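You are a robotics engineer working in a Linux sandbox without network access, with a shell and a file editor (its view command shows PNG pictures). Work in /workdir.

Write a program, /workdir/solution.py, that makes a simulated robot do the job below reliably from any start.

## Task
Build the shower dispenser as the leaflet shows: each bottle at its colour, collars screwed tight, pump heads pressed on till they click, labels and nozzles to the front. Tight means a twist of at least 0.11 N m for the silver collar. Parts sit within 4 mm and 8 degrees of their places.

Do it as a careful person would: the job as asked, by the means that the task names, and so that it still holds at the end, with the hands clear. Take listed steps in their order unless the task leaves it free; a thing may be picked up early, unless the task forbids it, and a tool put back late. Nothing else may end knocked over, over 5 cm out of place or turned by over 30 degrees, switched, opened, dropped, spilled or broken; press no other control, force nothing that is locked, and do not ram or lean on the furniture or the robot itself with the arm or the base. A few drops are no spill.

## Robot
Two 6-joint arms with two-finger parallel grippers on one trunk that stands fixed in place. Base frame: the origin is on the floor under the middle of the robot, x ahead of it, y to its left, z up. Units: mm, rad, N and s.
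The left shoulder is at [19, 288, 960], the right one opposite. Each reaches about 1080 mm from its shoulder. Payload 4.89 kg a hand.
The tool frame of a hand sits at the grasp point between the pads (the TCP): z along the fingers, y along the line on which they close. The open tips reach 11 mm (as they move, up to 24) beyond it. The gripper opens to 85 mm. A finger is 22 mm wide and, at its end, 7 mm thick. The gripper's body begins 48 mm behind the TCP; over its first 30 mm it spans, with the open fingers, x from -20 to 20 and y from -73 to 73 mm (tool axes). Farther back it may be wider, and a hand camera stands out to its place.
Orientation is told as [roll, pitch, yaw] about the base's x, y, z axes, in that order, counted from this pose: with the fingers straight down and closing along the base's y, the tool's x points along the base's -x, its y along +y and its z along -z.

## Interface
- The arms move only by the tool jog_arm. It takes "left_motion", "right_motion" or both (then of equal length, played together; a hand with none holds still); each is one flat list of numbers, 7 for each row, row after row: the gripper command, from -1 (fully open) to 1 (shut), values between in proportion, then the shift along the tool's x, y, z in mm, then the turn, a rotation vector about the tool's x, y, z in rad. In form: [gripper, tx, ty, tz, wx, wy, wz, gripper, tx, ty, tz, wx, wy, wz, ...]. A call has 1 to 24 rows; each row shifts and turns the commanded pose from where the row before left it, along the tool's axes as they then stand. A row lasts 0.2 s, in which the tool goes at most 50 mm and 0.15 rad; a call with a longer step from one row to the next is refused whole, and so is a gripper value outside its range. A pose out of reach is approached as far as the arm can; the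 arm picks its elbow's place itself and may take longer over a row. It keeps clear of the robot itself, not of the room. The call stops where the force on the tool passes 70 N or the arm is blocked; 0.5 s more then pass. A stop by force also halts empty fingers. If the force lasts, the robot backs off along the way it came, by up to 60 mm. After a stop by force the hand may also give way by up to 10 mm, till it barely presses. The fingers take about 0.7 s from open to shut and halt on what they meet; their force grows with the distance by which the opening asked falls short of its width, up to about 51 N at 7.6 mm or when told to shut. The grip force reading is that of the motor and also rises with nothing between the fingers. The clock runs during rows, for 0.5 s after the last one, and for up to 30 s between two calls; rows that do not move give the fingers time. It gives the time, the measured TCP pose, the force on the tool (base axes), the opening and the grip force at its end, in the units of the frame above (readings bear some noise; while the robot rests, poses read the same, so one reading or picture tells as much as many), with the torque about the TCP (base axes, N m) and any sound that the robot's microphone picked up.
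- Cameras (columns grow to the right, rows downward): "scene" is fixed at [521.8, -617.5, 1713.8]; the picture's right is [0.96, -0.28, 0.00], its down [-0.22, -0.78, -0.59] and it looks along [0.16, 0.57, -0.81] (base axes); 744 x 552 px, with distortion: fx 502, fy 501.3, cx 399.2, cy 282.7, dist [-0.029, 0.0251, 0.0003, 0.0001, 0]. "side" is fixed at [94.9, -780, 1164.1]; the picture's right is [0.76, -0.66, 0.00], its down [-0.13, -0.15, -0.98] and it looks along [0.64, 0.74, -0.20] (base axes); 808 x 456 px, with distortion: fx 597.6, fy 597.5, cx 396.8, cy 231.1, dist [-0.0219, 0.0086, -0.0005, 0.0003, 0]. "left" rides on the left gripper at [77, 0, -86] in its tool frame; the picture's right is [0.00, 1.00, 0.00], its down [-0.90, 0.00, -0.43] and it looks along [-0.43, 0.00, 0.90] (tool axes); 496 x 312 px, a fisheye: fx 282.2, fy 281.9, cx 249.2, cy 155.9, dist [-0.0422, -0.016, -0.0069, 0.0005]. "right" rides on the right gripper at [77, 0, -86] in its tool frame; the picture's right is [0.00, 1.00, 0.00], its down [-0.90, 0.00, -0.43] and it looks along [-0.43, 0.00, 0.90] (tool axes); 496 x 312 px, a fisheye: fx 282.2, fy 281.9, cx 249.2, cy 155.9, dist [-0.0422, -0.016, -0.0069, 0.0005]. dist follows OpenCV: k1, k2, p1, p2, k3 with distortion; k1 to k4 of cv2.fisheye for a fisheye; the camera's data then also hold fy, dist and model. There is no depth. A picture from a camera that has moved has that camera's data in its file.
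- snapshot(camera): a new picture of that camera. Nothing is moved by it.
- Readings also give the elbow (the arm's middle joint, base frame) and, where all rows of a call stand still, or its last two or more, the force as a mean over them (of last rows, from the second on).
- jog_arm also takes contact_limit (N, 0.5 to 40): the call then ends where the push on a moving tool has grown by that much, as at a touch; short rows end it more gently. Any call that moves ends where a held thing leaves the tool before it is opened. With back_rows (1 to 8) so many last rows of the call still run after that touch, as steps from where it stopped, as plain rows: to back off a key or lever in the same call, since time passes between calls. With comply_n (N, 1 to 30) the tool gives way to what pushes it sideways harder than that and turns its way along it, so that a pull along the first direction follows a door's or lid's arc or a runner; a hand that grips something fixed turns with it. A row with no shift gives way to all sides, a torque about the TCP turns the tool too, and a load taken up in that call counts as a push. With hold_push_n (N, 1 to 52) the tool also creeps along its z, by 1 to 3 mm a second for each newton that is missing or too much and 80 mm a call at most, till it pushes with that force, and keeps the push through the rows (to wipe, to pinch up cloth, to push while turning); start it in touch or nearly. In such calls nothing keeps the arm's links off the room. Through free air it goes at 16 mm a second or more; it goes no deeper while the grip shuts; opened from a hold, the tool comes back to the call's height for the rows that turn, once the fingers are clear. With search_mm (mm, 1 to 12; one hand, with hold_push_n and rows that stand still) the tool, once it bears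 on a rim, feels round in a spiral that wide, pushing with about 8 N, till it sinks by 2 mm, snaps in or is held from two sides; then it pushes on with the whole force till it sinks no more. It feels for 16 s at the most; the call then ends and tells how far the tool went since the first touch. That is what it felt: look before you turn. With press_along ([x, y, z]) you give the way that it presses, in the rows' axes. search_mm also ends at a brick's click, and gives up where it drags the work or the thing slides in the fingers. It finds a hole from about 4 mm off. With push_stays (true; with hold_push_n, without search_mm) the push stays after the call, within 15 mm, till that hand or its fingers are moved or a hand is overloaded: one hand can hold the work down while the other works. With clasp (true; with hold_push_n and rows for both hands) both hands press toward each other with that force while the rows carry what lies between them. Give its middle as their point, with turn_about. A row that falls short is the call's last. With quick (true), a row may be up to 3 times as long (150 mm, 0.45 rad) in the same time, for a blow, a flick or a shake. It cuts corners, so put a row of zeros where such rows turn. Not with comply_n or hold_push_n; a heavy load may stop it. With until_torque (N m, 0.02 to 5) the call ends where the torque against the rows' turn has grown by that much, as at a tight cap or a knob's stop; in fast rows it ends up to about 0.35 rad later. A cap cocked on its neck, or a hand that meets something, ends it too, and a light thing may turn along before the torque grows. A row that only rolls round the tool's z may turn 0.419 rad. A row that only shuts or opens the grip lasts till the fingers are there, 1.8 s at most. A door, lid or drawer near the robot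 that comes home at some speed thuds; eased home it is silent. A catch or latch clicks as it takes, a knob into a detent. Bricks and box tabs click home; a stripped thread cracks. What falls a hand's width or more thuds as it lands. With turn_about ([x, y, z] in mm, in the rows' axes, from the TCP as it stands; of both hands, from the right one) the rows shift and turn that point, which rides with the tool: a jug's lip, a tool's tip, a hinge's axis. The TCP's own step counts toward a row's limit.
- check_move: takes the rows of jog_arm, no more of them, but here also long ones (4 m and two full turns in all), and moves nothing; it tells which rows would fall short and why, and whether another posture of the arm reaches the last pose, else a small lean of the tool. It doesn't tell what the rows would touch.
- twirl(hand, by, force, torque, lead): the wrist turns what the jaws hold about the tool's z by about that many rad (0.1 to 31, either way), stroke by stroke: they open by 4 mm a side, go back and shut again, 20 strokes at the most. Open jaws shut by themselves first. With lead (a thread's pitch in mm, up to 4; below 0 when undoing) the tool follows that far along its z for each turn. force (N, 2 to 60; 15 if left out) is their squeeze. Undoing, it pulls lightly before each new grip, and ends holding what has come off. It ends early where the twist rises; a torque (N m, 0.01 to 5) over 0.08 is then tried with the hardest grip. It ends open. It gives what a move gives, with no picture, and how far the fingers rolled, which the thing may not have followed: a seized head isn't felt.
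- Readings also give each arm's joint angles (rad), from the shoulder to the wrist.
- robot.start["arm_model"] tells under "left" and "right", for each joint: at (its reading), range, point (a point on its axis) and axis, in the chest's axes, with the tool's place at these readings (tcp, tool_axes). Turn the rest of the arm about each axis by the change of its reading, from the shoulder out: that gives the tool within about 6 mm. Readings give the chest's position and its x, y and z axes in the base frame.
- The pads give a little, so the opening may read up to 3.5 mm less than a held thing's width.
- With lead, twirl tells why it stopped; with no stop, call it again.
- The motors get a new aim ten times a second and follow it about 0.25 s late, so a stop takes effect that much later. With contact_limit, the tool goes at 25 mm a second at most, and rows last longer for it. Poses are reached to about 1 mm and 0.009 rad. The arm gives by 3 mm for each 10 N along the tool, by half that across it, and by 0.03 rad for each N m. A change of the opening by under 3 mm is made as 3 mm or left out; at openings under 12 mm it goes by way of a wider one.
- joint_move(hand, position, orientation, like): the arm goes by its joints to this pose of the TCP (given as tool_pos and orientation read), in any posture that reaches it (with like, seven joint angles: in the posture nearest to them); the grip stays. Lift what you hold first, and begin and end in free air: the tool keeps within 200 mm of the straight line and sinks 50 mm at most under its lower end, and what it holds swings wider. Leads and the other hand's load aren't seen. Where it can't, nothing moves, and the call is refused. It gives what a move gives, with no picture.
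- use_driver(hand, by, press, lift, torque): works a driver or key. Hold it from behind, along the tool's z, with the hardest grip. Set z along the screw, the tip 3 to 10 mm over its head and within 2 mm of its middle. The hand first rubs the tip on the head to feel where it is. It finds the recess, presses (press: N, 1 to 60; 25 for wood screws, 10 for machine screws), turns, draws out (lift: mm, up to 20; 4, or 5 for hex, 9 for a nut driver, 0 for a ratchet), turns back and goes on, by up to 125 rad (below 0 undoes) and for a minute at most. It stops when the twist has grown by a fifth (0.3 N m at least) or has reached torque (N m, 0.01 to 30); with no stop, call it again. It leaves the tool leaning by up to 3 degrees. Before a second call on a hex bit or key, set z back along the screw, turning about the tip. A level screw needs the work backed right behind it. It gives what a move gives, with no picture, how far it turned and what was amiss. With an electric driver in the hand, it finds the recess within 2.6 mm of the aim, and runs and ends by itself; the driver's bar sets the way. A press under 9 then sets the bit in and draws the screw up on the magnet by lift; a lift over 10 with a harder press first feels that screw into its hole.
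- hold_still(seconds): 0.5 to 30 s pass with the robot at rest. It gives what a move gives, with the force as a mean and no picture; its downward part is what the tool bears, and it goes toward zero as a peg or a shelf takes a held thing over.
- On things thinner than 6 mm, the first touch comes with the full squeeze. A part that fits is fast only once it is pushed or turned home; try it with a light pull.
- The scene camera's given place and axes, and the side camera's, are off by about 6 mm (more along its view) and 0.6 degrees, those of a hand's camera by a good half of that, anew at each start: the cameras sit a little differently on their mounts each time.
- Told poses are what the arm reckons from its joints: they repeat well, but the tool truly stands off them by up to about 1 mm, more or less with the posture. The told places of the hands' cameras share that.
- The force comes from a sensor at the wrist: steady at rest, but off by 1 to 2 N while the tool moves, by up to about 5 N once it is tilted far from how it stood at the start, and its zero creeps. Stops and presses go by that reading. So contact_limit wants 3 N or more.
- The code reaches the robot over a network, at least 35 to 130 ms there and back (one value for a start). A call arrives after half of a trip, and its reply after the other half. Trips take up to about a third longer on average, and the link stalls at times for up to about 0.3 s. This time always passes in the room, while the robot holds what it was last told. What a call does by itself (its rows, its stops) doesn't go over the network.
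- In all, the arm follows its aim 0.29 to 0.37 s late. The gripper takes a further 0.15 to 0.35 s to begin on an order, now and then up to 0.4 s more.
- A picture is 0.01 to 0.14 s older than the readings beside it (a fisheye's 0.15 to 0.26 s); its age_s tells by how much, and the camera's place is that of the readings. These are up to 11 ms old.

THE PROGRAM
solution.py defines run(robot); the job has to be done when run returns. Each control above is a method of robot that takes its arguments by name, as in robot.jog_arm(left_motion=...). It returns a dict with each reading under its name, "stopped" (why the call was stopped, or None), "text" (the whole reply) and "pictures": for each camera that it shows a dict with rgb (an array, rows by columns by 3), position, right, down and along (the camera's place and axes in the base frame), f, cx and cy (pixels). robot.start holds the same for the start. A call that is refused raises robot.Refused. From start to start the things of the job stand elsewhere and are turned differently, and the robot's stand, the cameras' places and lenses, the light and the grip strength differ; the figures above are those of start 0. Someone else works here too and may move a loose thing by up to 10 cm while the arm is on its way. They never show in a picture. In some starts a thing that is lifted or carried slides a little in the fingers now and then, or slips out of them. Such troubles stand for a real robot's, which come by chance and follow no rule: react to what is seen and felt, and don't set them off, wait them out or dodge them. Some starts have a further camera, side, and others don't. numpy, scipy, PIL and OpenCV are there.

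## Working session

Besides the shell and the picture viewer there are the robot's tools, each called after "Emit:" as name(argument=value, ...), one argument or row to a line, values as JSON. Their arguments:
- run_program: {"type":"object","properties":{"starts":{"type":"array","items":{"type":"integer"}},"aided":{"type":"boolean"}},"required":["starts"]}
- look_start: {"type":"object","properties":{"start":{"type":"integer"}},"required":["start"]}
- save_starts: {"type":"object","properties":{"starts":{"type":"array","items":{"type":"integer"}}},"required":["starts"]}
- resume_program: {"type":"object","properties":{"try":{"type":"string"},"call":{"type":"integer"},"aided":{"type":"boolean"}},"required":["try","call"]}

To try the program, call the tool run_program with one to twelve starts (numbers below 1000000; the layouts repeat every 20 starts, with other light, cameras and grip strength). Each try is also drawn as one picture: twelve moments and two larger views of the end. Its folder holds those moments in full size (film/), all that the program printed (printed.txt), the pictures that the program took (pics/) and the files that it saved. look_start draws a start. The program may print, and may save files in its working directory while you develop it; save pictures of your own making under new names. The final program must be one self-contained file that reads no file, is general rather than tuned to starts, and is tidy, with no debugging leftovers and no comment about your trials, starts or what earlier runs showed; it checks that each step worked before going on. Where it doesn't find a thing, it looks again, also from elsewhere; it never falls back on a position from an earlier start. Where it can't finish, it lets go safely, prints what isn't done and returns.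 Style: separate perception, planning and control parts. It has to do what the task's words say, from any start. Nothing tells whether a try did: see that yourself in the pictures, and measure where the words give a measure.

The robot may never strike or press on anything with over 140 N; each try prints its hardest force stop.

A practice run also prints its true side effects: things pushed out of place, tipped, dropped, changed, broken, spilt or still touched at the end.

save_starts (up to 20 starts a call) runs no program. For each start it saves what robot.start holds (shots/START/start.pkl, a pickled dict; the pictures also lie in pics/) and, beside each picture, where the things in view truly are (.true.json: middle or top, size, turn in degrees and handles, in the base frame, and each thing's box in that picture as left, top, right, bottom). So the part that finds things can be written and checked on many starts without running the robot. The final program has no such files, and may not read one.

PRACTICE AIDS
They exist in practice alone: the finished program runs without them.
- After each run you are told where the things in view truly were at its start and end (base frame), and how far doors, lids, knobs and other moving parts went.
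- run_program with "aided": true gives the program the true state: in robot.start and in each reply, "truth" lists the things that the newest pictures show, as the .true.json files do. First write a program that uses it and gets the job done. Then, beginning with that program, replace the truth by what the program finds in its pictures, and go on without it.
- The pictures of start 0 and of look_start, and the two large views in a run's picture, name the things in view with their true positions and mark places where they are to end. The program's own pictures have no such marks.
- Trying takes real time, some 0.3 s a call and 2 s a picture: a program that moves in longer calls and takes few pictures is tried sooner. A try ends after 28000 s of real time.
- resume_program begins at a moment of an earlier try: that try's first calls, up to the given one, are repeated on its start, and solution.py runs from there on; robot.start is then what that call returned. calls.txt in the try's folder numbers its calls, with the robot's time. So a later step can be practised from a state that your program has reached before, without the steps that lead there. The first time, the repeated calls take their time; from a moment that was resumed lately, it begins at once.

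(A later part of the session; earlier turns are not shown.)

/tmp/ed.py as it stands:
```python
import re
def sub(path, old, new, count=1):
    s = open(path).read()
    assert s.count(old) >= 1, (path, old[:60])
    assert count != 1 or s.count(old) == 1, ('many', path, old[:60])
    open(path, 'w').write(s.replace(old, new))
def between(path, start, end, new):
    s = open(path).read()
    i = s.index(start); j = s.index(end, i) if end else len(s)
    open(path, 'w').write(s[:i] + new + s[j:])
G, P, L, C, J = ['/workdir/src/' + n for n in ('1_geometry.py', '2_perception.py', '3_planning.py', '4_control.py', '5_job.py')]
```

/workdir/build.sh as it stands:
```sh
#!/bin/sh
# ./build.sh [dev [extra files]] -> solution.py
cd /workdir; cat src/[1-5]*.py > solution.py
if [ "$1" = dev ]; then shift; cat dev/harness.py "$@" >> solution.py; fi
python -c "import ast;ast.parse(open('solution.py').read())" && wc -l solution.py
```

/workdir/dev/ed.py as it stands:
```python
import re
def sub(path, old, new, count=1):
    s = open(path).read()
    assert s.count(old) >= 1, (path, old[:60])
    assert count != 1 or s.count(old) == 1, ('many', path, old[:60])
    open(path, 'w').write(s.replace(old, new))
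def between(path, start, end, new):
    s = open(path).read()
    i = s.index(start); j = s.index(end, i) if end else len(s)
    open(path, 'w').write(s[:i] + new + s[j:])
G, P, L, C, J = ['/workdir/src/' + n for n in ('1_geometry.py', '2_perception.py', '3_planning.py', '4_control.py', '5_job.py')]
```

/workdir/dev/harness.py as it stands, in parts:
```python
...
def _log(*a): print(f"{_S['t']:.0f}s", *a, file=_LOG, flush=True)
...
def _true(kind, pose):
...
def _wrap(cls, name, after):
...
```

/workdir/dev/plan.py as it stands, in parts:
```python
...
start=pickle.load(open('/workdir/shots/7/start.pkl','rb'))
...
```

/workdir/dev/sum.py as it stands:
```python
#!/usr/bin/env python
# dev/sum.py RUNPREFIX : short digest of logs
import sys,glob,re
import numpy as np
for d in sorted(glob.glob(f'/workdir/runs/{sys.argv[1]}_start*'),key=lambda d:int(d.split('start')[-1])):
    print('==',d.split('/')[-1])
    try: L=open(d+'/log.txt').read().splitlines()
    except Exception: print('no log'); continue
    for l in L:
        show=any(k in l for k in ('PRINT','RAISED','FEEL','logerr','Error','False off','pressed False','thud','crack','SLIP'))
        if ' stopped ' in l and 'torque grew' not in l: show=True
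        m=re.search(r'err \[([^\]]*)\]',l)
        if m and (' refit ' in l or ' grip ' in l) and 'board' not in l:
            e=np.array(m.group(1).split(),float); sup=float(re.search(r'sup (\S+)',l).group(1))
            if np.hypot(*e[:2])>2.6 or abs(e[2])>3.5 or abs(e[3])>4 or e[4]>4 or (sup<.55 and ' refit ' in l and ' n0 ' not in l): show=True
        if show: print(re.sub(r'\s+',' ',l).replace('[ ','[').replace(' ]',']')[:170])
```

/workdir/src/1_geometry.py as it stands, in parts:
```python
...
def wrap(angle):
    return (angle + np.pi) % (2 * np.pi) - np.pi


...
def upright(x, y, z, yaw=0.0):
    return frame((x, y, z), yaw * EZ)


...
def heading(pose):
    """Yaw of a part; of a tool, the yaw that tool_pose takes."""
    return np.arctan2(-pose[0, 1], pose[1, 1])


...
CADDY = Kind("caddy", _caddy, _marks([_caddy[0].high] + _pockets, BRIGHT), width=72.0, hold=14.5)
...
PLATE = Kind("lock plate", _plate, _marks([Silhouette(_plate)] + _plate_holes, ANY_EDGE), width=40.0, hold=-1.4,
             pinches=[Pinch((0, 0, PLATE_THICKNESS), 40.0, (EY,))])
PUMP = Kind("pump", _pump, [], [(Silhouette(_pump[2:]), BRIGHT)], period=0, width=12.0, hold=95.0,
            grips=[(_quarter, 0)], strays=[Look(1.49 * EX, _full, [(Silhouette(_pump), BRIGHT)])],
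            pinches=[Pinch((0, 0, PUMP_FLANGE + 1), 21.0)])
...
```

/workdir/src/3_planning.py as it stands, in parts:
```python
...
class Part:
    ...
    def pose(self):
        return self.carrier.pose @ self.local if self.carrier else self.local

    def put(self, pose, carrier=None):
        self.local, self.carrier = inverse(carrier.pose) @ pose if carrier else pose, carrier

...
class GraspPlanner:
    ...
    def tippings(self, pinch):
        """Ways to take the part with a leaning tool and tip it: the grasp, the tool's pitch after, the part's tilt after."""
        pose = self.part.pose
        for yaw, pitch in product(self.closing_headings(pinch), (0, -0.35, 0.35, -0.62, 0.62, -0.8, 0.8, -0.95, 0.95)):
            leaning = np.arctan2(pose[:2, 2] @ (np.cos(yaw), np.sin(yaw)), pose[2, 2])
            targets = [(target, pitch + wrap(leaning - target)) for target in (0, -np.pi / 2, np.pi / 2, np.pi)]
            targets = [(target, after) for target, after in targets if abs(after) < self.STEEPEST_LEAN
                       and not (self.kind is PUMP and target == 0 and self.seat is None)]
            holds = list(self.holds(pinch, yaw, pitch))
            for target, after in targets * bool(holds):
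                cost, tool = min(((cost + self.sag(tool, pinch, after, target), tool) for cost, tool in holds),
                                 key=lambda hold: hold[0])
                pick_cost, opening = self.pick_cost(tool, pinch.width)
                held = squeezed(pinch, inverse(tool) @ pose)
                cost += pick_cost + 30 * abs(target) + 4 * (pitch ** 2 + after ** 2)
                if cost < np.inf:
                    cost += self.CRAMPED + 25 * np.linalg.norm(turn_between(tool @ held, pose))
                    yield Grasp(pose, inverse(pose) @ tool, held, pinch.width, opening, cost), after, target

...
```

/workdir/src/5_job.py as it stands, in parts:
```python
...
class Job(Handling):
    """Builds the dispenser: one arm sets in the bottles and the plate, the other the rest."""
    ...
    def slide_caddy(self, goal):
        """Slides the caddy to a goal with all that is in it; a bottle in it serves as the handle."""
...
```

```bash
cd /workdir && cat src/2_perception.py
```

```text
# ======================================================================================
# Perception: cameras
# ======================================================================================

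class Camera:
    """A fisheye hand camera: its lens, its mount on the tool and its colour cast."""

    def __init__(self, picture, tool):
        self.focal = np.array([picture["f"], picture["fy"]])
        self.centre = np.array([picture["cx"], picture["cy"]])
        self.bend = np.r_[np.asarray(picture["dist"])[3::-1], 1.0]
        told = frame(picture["position"])
        axes = np.array([picture["right"], picture["down"], picture["along"]]).T
        told[:3, :3] = Rotation.from_matrix(axes).as_matrix()
        self.told_mount = self.mount = inverse(tool) @ told
        self.gains = np.ones(3, np.float32)

    def correct_mount(self, error):
        self.mount = self.told_mount @ frame(error[:3], error[3:6])

    def pixels(self, points):
        off_axis = np.hypot(points[..., 0], points[..., 1]) + 1e-9
        angle = np.minimum(np.arctan2(off_axis, points[..., 2]), 1.35)
        radius = angle * np.polyval(self.bend, angle ** 2)
        return points[..., :2] * (radius / off_axis)[..., None] * self.focal + self.centre

    def rays(self, pixels):
        flat = (pixels - self.centre) / self.focal
        radius = angle = np.linalg.norm(flat, axis=-1) + 1e-9
        for _ in range(8):
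            angle = radius / np.polyval(self.bend, angle ** 2)
        return np.concatenate([flat * (np.sin(angle) / radius)[..., None], np.cos(angle)[..., None]], -1)


def sample(image, pixels):
    """The image's values at an array of pixel positions."""
    at = np.asarray(pixels, np.float32).reshape(len(pixels), -1, 2)
    values = cv2.remap(image, at[..., 0], at[..., 1], cv2.INTER_LINEAR, borderMode=cv2.BORDER_REPLICATE)
    return values.reshape(np.shape(pixels)[:-1] + image.shape[2:])


def blur(image, sigma):
    return cv2.GaussianBlur(image, (0, 0), sigma).reshape(image.shape)


class View:
    """One picture of a hand camera, with the tool pose and finger opening that go with it."""

    def __init__(self, camera, rgb, tool, opening, held=None):
        self.camera, self.raw, self.tool, self.opening = camera, rgb, tool, opening
        self.blockers = [(finger_solids(int(round(max(opening, 0)))), tool)] + ([held] if held else [])
        self._clear, self._slopes = None, {}

    def unladen(self):
        """The same view, with the held part not counted as being in the way."""
        return View(self.camera, self.raw, self.tool, self.opening)

    @property
    def pose(self):
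        return self.tool @ self.camera.mount

    @property
    def eye(self):
        return self.pose[:3, 3]

    @property
    def rgb(self):
        return self.raw.astype(np.float32) * self.camera.gains

    def project(self, points):
        return self.camera.pixels(place(inverse(self.pose), points))

    def rays(self, pixels):
        return self.camera.rays(pixels) @ self.pose[:3, :3].T

    def on_level(self, pixels, z):
        rays = self.rays(pixels)
        return self.eye + rays * ((z - self.eye[2]) / rays[..., 2])[..., None]

    def in_picture(self, pixels, margin=5):
        height, width = self.raw.shape[:2]
        inside = np.all((pixels > margin) & (pixels < (width - 1 - margin, height - 1 - margin)), axis=-1)
        return inside & (np.linalg.norm(pixels - self.camera.centre, axis=-1) < 0.94 * self.camera.focal[0])

    def free_run(self, rays, blockers=()):
        """How far each ray runs before it meets the hand or one of the blockers."""
        return np.min([hit_distance(*blocker, self.eye, rays) for blocker in self.blockers + list(blockers)], axis=0)

    def clear(self, points):
        """Which points of the room are in the picture and not behind the hand."""
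        if self._clear is None:
            height, width = self.raw.shape[:2]
            coarse = np.stack(np.meshgrid(np.arange(0, width, 4.0), np.arange(0, height, 4.0)), -1)
            free = np.isinf(self.free_run(self.rays(coarse.reshape(-1, 2))))
            self._clear = cv2.erode(free.reshape(coarse.shape[:2]).astype(np.float32), np.ones((3, 3)))
        pixels = self.project(points)
        return self.in_picture(pixels) & (sample(self._clear, pixels / 4) > 0.9)

    def slopes(self, cue):
        """The cue's slopes along the columns and rows, as a share of the brightness there."""
        if cue not in self._slopes:
            self._slopes[cue] = contrast_slopes(self.rgb, cue, 0.8)
        return self._slopes[cue]


def level_grid(centre, half, step, z):
    """Points on a level; x grows with the rows and y with the columns."""
    x, y = np.meshgrid(centre[0] + np.arange(-half[0], half[0] + step / 2, step),
                       centre[1] + np.arange(-half[1], half[1] + step / 2, step), indexing="ij")
    return np.stack([x, y, np.full_like(x, z)], -1)


def top_view(view, grid):
    """The picture laid out on a grid, and where that holds anything."""
    return sample(view.rgb, view.project(grid)), view.clear(grid)


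# ======================================================================================
# Perception: the counter's height and the cameras' mounts, from the grain of the stone
# ======================================================================================

def grain(view, grid):
    rgb, seen = top_view(view, grid)
    light = np.log(rgb.mean(-1) + 20)
    return np.clip(blur(light, 1.0) - blur(light, 4.0), -0.12, 0.12) * seen, seen


def match_grain(views, grid, slack, half=14):
    """Patches that two views share, as rows of (view, view, pixel in the first, pixel in the second)."""
    def peak(before, top, after):
        return (before - after) / (2 * (before - 2 * top + after) - 1e-9)

    maps, matches, wide = [grain(view, grid) for view in views], [], half + slack
    for i, (first, seen_first) in enumerate(maps):
        for j, (second, seen_second) in enumerate(maps[:i]):
            shared = cv2.erode((seen_first & seen_second).astype(np.uint8), np.ones((2 * wide + 1,) * 2), borderValue=0)
            for row, col in 2 * half * np.argwhere(shared[::2 * half, ::2 * half]):
                patch = first[row - half:row + half + 1, col - half:col + half + 1]
                if np.median(np.abs(patch)) < 0.01:
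                    continue
                score = cv2.matchTemplate(second[row - wide:row + wide + 1, col - wide:col + wide + 1], patch,
                                          cv2.TM_CCOEFF_NORMED)
                r, c = np.unravel_index(score.argmax(), score.shape)
                if score[r, c] > 0.6 and 0 < min(r, c) and max(r, c) < 2 * slack:
                    shift = (r - slack + peak(*score[r - 1:r + 2, c]), c - slack + peak(*score[r, c - 1:c + 2]), 0)
                    matches.append([i, j, *views[i].project(grid[row, col]), *views[j].project(grid[row, col] + shift)])
    return np.array(matches).reshape(-1, 6)


def calibrate(views, centre, counter):
    """Sets the mount and colour gains of the views' camera; gives the counter's height, or None."""
    camera, state = views[0].camera, np.r_[np.zeros(6), counter]

    def misfit(guess):
        camera.correct_mount(guess)
        gaps = np.zeros((len(matches), 3))
        for index, view in enumerate(views):
            first, second = matches[:, 0] == index, matches[:, 1] == index
            gaps[first] += view.on_level(matches[first, 2:4], guess[6])
            gaps[second] -= view.on_level(matches[second, 4:6], guess[6])
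        return np.r_[gaps[:, :2].ravel(), guess[:3] / 30, guess[3:6] * 10]

    camera.correct_mount(state)
    for slack, scales in ((18, (4, 1.5, 0.4)), (5, (1, 0.4)), (3, (0.3,))):
        matches = match_grain(views, level_grid(centre, (200, 220), 1.0, state[6]), slack)
        if len(matches) < 40:
            return None
        for scale in scales:
            state = least_squares(misfit, state, loss="cauchy", f_scale=scale, x_scale=[1, 1, 1] + [0.005] * 3 + [1]).x
        spread = np.median(np.abs(misfit(state)))
    stone = np.vstack([sample(blur(view.raw.astype(np.float32), 3), matches[matches[:, 0] == index, 2:4])
                       for index, view in enumerate(views) if np.any(matches[:, 0] == index)])
    camera.gains = np.median(stone.mean(1, keepdims=True) / stone, axis=0).astype(np.float32)
    return state[6] if spread < 0.6 else None


# ======================================================================================
# Perception: fitting a shape to the edges in pictures
# ======================================================================================

Fit = namedtuple("Fit", "pose support edges")


def cue_values(rgb, cue):
    values = rgb @ np.array(cue.mix, np.float32).T
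    return values if cue.floor is None else np.maximum(values - cue.floor * rgb.mean(-1, keepdims=True), 0)


def contrast_slopes(rgb, cue, sigma):
    values, light = blur(cue_values(rgb, cue), sigma), blur(rgb.mean(-1, keepdims=True), 3.0) + 15
    return np.gradient(values, axis=1) / light, np.gradient(values, axis=0) / light


def visible_edges(view, edges, pose, blockers=()):
    """The edge points that the view can show, and their outward directions in the picture."""
    eye = place(inverse(pose), view.eye)
    points, along, outward = edges.edges(eye)
    pixels = view.project(place(pose, points))
    normals = unit(view.project(place(pose, points + 0.1 * along)) - pixels)[:, ::-1] * (1, -1)
    normals *= np.sign(np.sum(normals * (view.project(place(pose, points + 0.1 * outward)) - pixels), axis=1))[:, None]
    rays = view.rays(np.vstack([pixels - 3 * normals, pixels + 3 * normals]))
    free = view.free_run(rays, blockers).reshape(2, -1).min(0) > np.linalg.norm(points - eye, axis=1) - 4
    keep = view.in_picture(pixels) & free
    return points[keep], normals[keep]


def edge_profiles(view, cue, pixels, normals, offsets):
    """How strong an edge lies at each offset along each normal, in units of a clear edge."""
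    across = normals[:, ::-1] * (1, -1)
    at = (pixels[:, None, None] + offsets[None, :, None, None] * normals[:, None, None]
          + np.array([-1.5, 0, 1.5])[None, None, :, None] * across[:, None, None])
    by_column, by_row = (sample(slope, at).mean(2) for slope in view.slopes(cue))
    fall = -(by_column * normals[:, :1, None] + by_row * normals[:, 1:, None])
    return np.linalg.norm(np.maximum(fall, 0) if cue.signed else fall, axis=-1) / cue.strong


def freedoms(shifts=(), turns=(), about=(0, 0, 0)):
    """Ways in which a pose may be off, each as long as its likely size, and the point it turns about."""
    ways = [np.r_[shift, 0, 0, 0] for shift in shifts] + [np.r_[0, 0, 0, turn] for turn in turns]
    return np.array(ways).T, np.asarray(about, float)


SLIDES = freedoms([10 * EX, 10 * EY])
SLIDES_AND_TURNS = freedoms([10 * EX, 10 * EY], [0.3 * EZ])


def fit_marks(views, marks, pose, free=SLIDES_AND_TURNS, reach=4.0, blockers=()):
    """Moves a pose, by up to about reach, till the marks lie on the edges in the pictures.

    The fit's support is the share of the marks' visible points that found their edge.
    """
    ways, about = free
    pivot = place(pose, about)

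    def moved(amounts):
        twist = ways @ amounts[:-1]
        return frame(pivot + twist[:3], twist[3:]) @ frame(-pivot) @ pose

    state = np.zeros(ways.shape[1] + 1)  # the last entry is how much wider blur makes the thing look
    steps = 0.01 * np.eye(len(state))
    scale = max(view.camera.focal[0] / np.linalg.norm(view.eye - pivot) for view in views)
    for radius in (max(reach * scale, 3), max(reach * scale / 2, 3), 3):
        offsets = np.arange(-np.ceil(radius) - 1, np.ceil(radius) + 1.1, 0.5)
        profiles, effects = [], []
        for view, (edges, cue) in product(views, marks):
            points, normals = visible_edges(view, edges, moved(state), blockers)
            if len(points):
                pixels = view.project(place(moved(state), points))
                profiles.append(edge_profiles(view, cue, pixels, normals, offsets))
                effects.append(np.c_[np.transpose([
                    np.sum((view.project(place(moved(state + step), points)) - pixels) * normals, axis=1) / 0.01
                    for step in steps[:-1]]), np.full(len(points), 0.15)])
        if sum(map(len, profiles)) < 12:
            return Fit(pose, 0.0, 0)
        state, agree = settle_on_edges(np.vstack(profiles), offsets, np.vstack(effects), state, radius)
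    return Fit(moved(state), agree.mean(), len(agree))


def settle_on_edges(profiles, offsets, effects, state, radius):
    """Lets every edge point pull toward a peak of its profile, ever more narrowly."""
    before, middle, after = profiles[:, :-2], profiles[:, 1:-1], profiles[:, 2:]
    strength = np.where((middle >= before) & (middle > after), middle / (middle + 0.7), 0)
    peaks = offsets[1:-1] + 0.25 * (before - after) / np.minimum(before - 2 * middle + after, -1e-6)
    rows, start = np.arange(len(profiles)), state * np.r_[np.ones(len(state) - 1), 0]
    for sigma in np.geomspace(radius / 1.5, 0.7, 7):
        expected = effects @ (state - start)
        pull = strength * np.exp(-0.5 * ((peaks - expected[:, None]) / sigma) ** 2)
        best = pull.argmax(1)
        weight = pull[rows, best]
        state = np.linalg.solve((effects.T * weight) @ effects + np.eye(len(state)),
                                (effects.T * weight) @ (peaks[rows, best] + effects @ start))
    return state, np.minimum(weight / 0.5, 1)


# ======================================================================================
# Perception: searching for things, and reading tags and labels
# ======================================================================================

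def edge_map(views, cue, grid):
    """The edges on a level as complex numbers, at twice their angle if the cue has no sign."""
    total, sightings = 0, 0
    for view in views:
        rgb, seen = top_view(view, grid)
        by_column, by_row = contrast_slopes(rgb, cue, 1.0)
        slope = np.sum((by_row + 1j * by_column) ** (1 if cue.signed else 2), axis=-1)
        size = np.abs(slope) ** (1 if cue.signed else 0.5)
        total = total + seen * slope / (np.abs(slope) + 1e-9) * size / (size + cue.strong)
        sightings = sightings + seen
    total = total / np.maximum(sightings, 1)
    return blur(np.stack([total.real, total.imag], -1).astype(np.float32), 0.8)


def plan_layers(marks, rest):
    """The marks as seen from straight above, in layers of (cue, height, points, inward directions)."""
    eye, layers = place(inverse(rest), 1e4 * EZ), []
    for edges, cue in marks:
        points, _, outward = edges.edges(eye)
        points, inward = place(rest, points), -outward @ rest[:3, :3].T
        bands = np.round((points[:, 2] - points[:, 2].min(initial=1e4)) / 25)
        for band in np.unique(bands):
            inside = bands == band
            layers.append((cue, points[inside, 2].mean(), points[inside] @ (1, 1j, 0), inward[inside] @ (1, 1j, 0)))
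    return layers


def bare_stone(views, grid):
    """From 0 to 1, how well two views agree on the grain at each point: there nothing stands."""
    maps, agreement = [grain(view, grid) for view in views], np.zeros(grid.shape[:2], np.float32)
    for (first, _), (second, _) in combinations(maps, 2):
        shared = blur(first * second, 4.0) / np.sqrt((blur(first ** 2, 4.0) + 2e-5) * (blur(second ** 2, 4.0) + 2e-5))
        agreement = np.maximum(agreement, shared)
    unseen = sum(seen.astype(int) for _, seen in maps) < 2
    return np.maximum(np.clip((agreement - 0.3) / 0.4, 0, 1), unseen).astype(np.float32)


def rough_places(views, marks, rest, period, centre, half, count, ground=None):
    """The poses near centre, turned from rest about the vertical, where the marks best match the pictures.

    If the height of the ground is given, places where the bare stone shows are left out.
    """
    layers = plan_layers(marks, rest)
    radius = max(np.abs(points).max() for _, _, points, _ in layers)
    step = np.clip(radius / 40, 1.5, 4)
    size, yaws = int(radius / step) + 2, np.arange(0, period or 1e-6, 2.5 * step / radius)
    scores, maps = 0, {}
    for cue, z, points, inward in layers:
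        grid = level_grid(centre, np.add(half, radius), step, round(z))
        if (cue, round(z)) not in maps:
            maps[cue, round(z)] = edge_map(views, cue, grid)
        layer_scores = []
        for turn in np.exp(1j * yaws):
            stencil, cells = np.zeros((2 * size + 1,) * 2, complex), np.round(points * turn / step) + size * (1 + 1j)
            np.add.at(stencil, (cells.real.astype(int), cells.imag.astype(int)), (inward * turn) ** (1 if cue.signed else 2))
            layer_scores.append(sum(cv2.filter2D(maps[cue, round(z)][..., i], -1, part, borderType=cv2.BORDER_CONSTANT)
                                    for i, part in enumerate((stencil.real, stencil.imag))))
        scores = scores + np.array(layer_scores)
    score, best_yaw, poses = scores.max(0), scores.argmax(0), []
    if ground is not None:
        bare = blur(bare_stone(views, level_grid(centre, np.add(half, radius), 1.0, ground)), 3.0)
        score *= 1 - cv2.resize(bare, score.shape[::-1])
    for _ in range(count):
        row, col = np.unravel_index(score.argmax(), score.shape)
        poses.append(upright(*grid[row, col, :2], 0, yaws[best_yaw[row, col]]) @ rest)
        cv2.circle(score, (int(col), int(row)), max(size // 2, 3), -1e9, -1)
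    return poses


def find_board(views, centre, half, heights):
    """The wooden board near centre; its known size tells on which of the heights it lies."""
    free = freedoms([10 * EX, 10 * EY, 20 * EZ], [0.3 * EZ])
    fits = [fit_marks(views, BOARD.marks, pose, free, reach=14)
            for z in heights for pose in rough_places(views, BOARD.marks, upright(0, 0, z), np.pi, centre, half, 1)]
    best = fit_marks(views, BOARD.marks, max(fits, key=lambda fit: fit.support * np.sqrt(fit.edges)).pose, free)
    facing_robot = best.pose @ upright(0, 0, 0, np.pi * (best.pose[0, 1] < 0))
    return facing_robot if best.support > 0.55 else None


def colouring(view, cue, points):
    """From 0 to 1, how clearly each point shows the cue's colour."""
    rgb = sample(view.rgb, view.project(points))
    return np.clip(cue_values(rgb, cue)[..., 0] / (rgb.mean(-1) + 15) / (2 * cue.strong), 0, 1)


def neck_shows(view, pump):
    """Tells whether a bottle's bare neck shows where a pump's flange is to cover it."""
    ring = place(pump, Rim(circle(9), PUMP_FLANGE).points)
    return max(colouring(view, cue, ring).mean() for cue in COLOURS.values()) > 0.7


def front_patch(view, pose, xs, y, zs, blockers=()):
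    """Points on a part's front that the view shows, and how many pixels they stand for."""
    points = place(pose, [(x, y, z) for x in np.linspace(*xs, 7) for z in np.linspace(*zs, 7)])
    distance, rays = np.linalg.norm(points - view.eye, axis=1), unit(points - view.eye)
    facing = rays @ pose[:3, 1]
    seen = (facing > 0.12) & view.clear(points) & (view.free_run(rays, blockers) > distance)
    pixels = np.ptp(xs) * np.ptp(zs) * np.mean(seen * facing * (view.camera.focal[0] / distance) ** 2)
    return points[seen], pixels


def read_tags(views, caddy):
    """The colours of the tags on the caddy's front, from its -x end on; None if it shows none."""
    shown, weight = np.zeros((3, len(COLOURS))), np.full((3, 1), 1e-6)
    for view, pocket in product(views, range(3)):
        middle = (pocket - 1) * PITCH
        points, pixels = front_patch(view, caddy, (middle - 20, middle + 20), -36, (12, 28))
        if pixels > 0:
            shown[pocket] += [pixels * colouring(view, cue, points).mean() for cue in COLOURS.values()]
            weight[pocket] += pixels
    shown /= weight
    order = max(permutations(range(len(COLOURS))), key=lambda colours: shown[range(3), colours].sum())
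    return [list(COLOURS)[i] for i in order] if np.sort(shown[range(3), order])[1] > 0.3 else None


def face_label(views, kind, pose, blockers):
    """The bottle's pose turned so that its label is its front; None if the views don't tell."""
    cue, faces, paleness = kind.marks[0][1], [pose @ upright(0, 0, 0, k * np.pi / 2) for k in range(4)], {}
    for index, face in enumerate(faces):
        label, weight = 0.0, 0.0
        for view in views:
            points, pixels = front_patch(view, face, (-11, 11), -22.5, (45, 70), blockers)
            if pixels > 0:
                label, weight = label + pixels * (1 - colouring(view, cue, points).mean()), weight + pixels
        if weight > 90:
            paleness[index] = label / weight
    palest = max(paleness, key=paleness.get, default=None)
    if palest is not None and paleness[palest] > 0.6:
        return faces[palest]
    if len(paleness) == 3 and paleness[palest] < 0.35:
        return faces[6 - sum(paleness)]
    return None
```

```bash
cd /workdir && cp -r src dev/src_ctx7
python - <<'E'
import sys; sys.path.insert(0,'dev')
from ed import *
sub(L,"""            targets = [(target, pitch + wrap(leaning - target)) for target in (0, -np.pi / 2, np.pi / 2, np.pi)]
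            targets = [(target, after) for target, after in targets if abs(after) < self.STEEPEST_LEAN
                       and not (self.kind is PUMP and target == 0 and self.seat is None)]
""","""            targets = [(target, pitch + wrap(leaning - target)) for target in tilts]
            targets = [(target, after) for target, after in targets if abs(after) < self.STEEPEST_LEAN]
""")
sub(L,"""        pose = self.part.pose
        for yaw, pitch in product(self.closing_headings""","""        pose = self.part.pose
        may_stand = self.kind is not PUMP or self.seat is not None
        tilts = [0] * may_stand + [-np.pi / 2, np.pi / 2, np.pi] * (self.kind is not PLATE)
        for yaw, pitch in product(self.closing_headings""")
E
cat > dev/shovelab.py <<'E'

# ---------------- caddy shove injection (practice only) ----------------
_V = {'rng': None, 'n': 0, 'at': ()}
_bi2 = Job.build_in
def _build_in_shove(job, arm, fitting):
    _V['n'] += 1
    if _V['n'] in _V['at']:
        caddy = job.scene.caddy; before = caddy.pose; rng = _V['rng']
        a = rng.uniform(-1.3, 1.3); d = rng.uniform(60, 100)
        goal = upright(*(before[:3, 3] + (d * np.cos(a), 0.5 * d * np.sin(a), 0)), heading(before) + rng.uniform(-.3, .3))
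        _log('SHOVE to', goal[:3, 3], np.degrees(heading(goal)).round(), 'from', before[:3, 3])
        job.slide_caddy(goal)
        _log('SHOVE got', caddy.pose[:3, 3], np.degrees(heading(caddy.pose)).round(), _true(CADDY, caddy.pose))
        caddy.put(before)
    return _bi2(job, arm, fitting)
Job.build_in = _build_in_shove
_wrap(Job, 'slide_caddy', lambda r, job, goal: _log('SLID', (job.scene.caddy.pose - goal)[:3, 3], np.degrees(wrap(heading(job.scene.caddy.pose) - heading(goal))).round()))
_run3 = run
def run(robot):
    _V['rng'] = rng = np.random.default_rng(int(abs(robot.start['left_tool_pos'][0]) * 10 + abs(robot.start['right_tool_pos'][1]) * 1e4) + 77)
    _V['at'] = (int(rng.integers(1, 6)), int(rng.integers(6, 14)))
    _run3(robot)
E
sed -i "s/'crack','SLIP'/'crack','SLIP','SHOVE','SLID','DROP','RESULT'/" dev/sum.py
./build.sh dev dev/shovelab.py && python dev/plan.py plate
```

```text
2079 solution.py
46 23  plate [557. 177. 855.] t24 ax89 [c1 w40 -38/24>-91/0 0s seat]
47 23  plate [543. 317. 853.] t9 ax-92 [c41 w40 23/9>89/0 1s seat]
51 23  plate [529. 444. 837.] t2 ax-79 [c14 w40 -90/2>-90/0 0s seat]
52 23  plate [518. 246. 841.] t10 ax177 [c1 w40 -56/10>-90/0 0s seat]
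```

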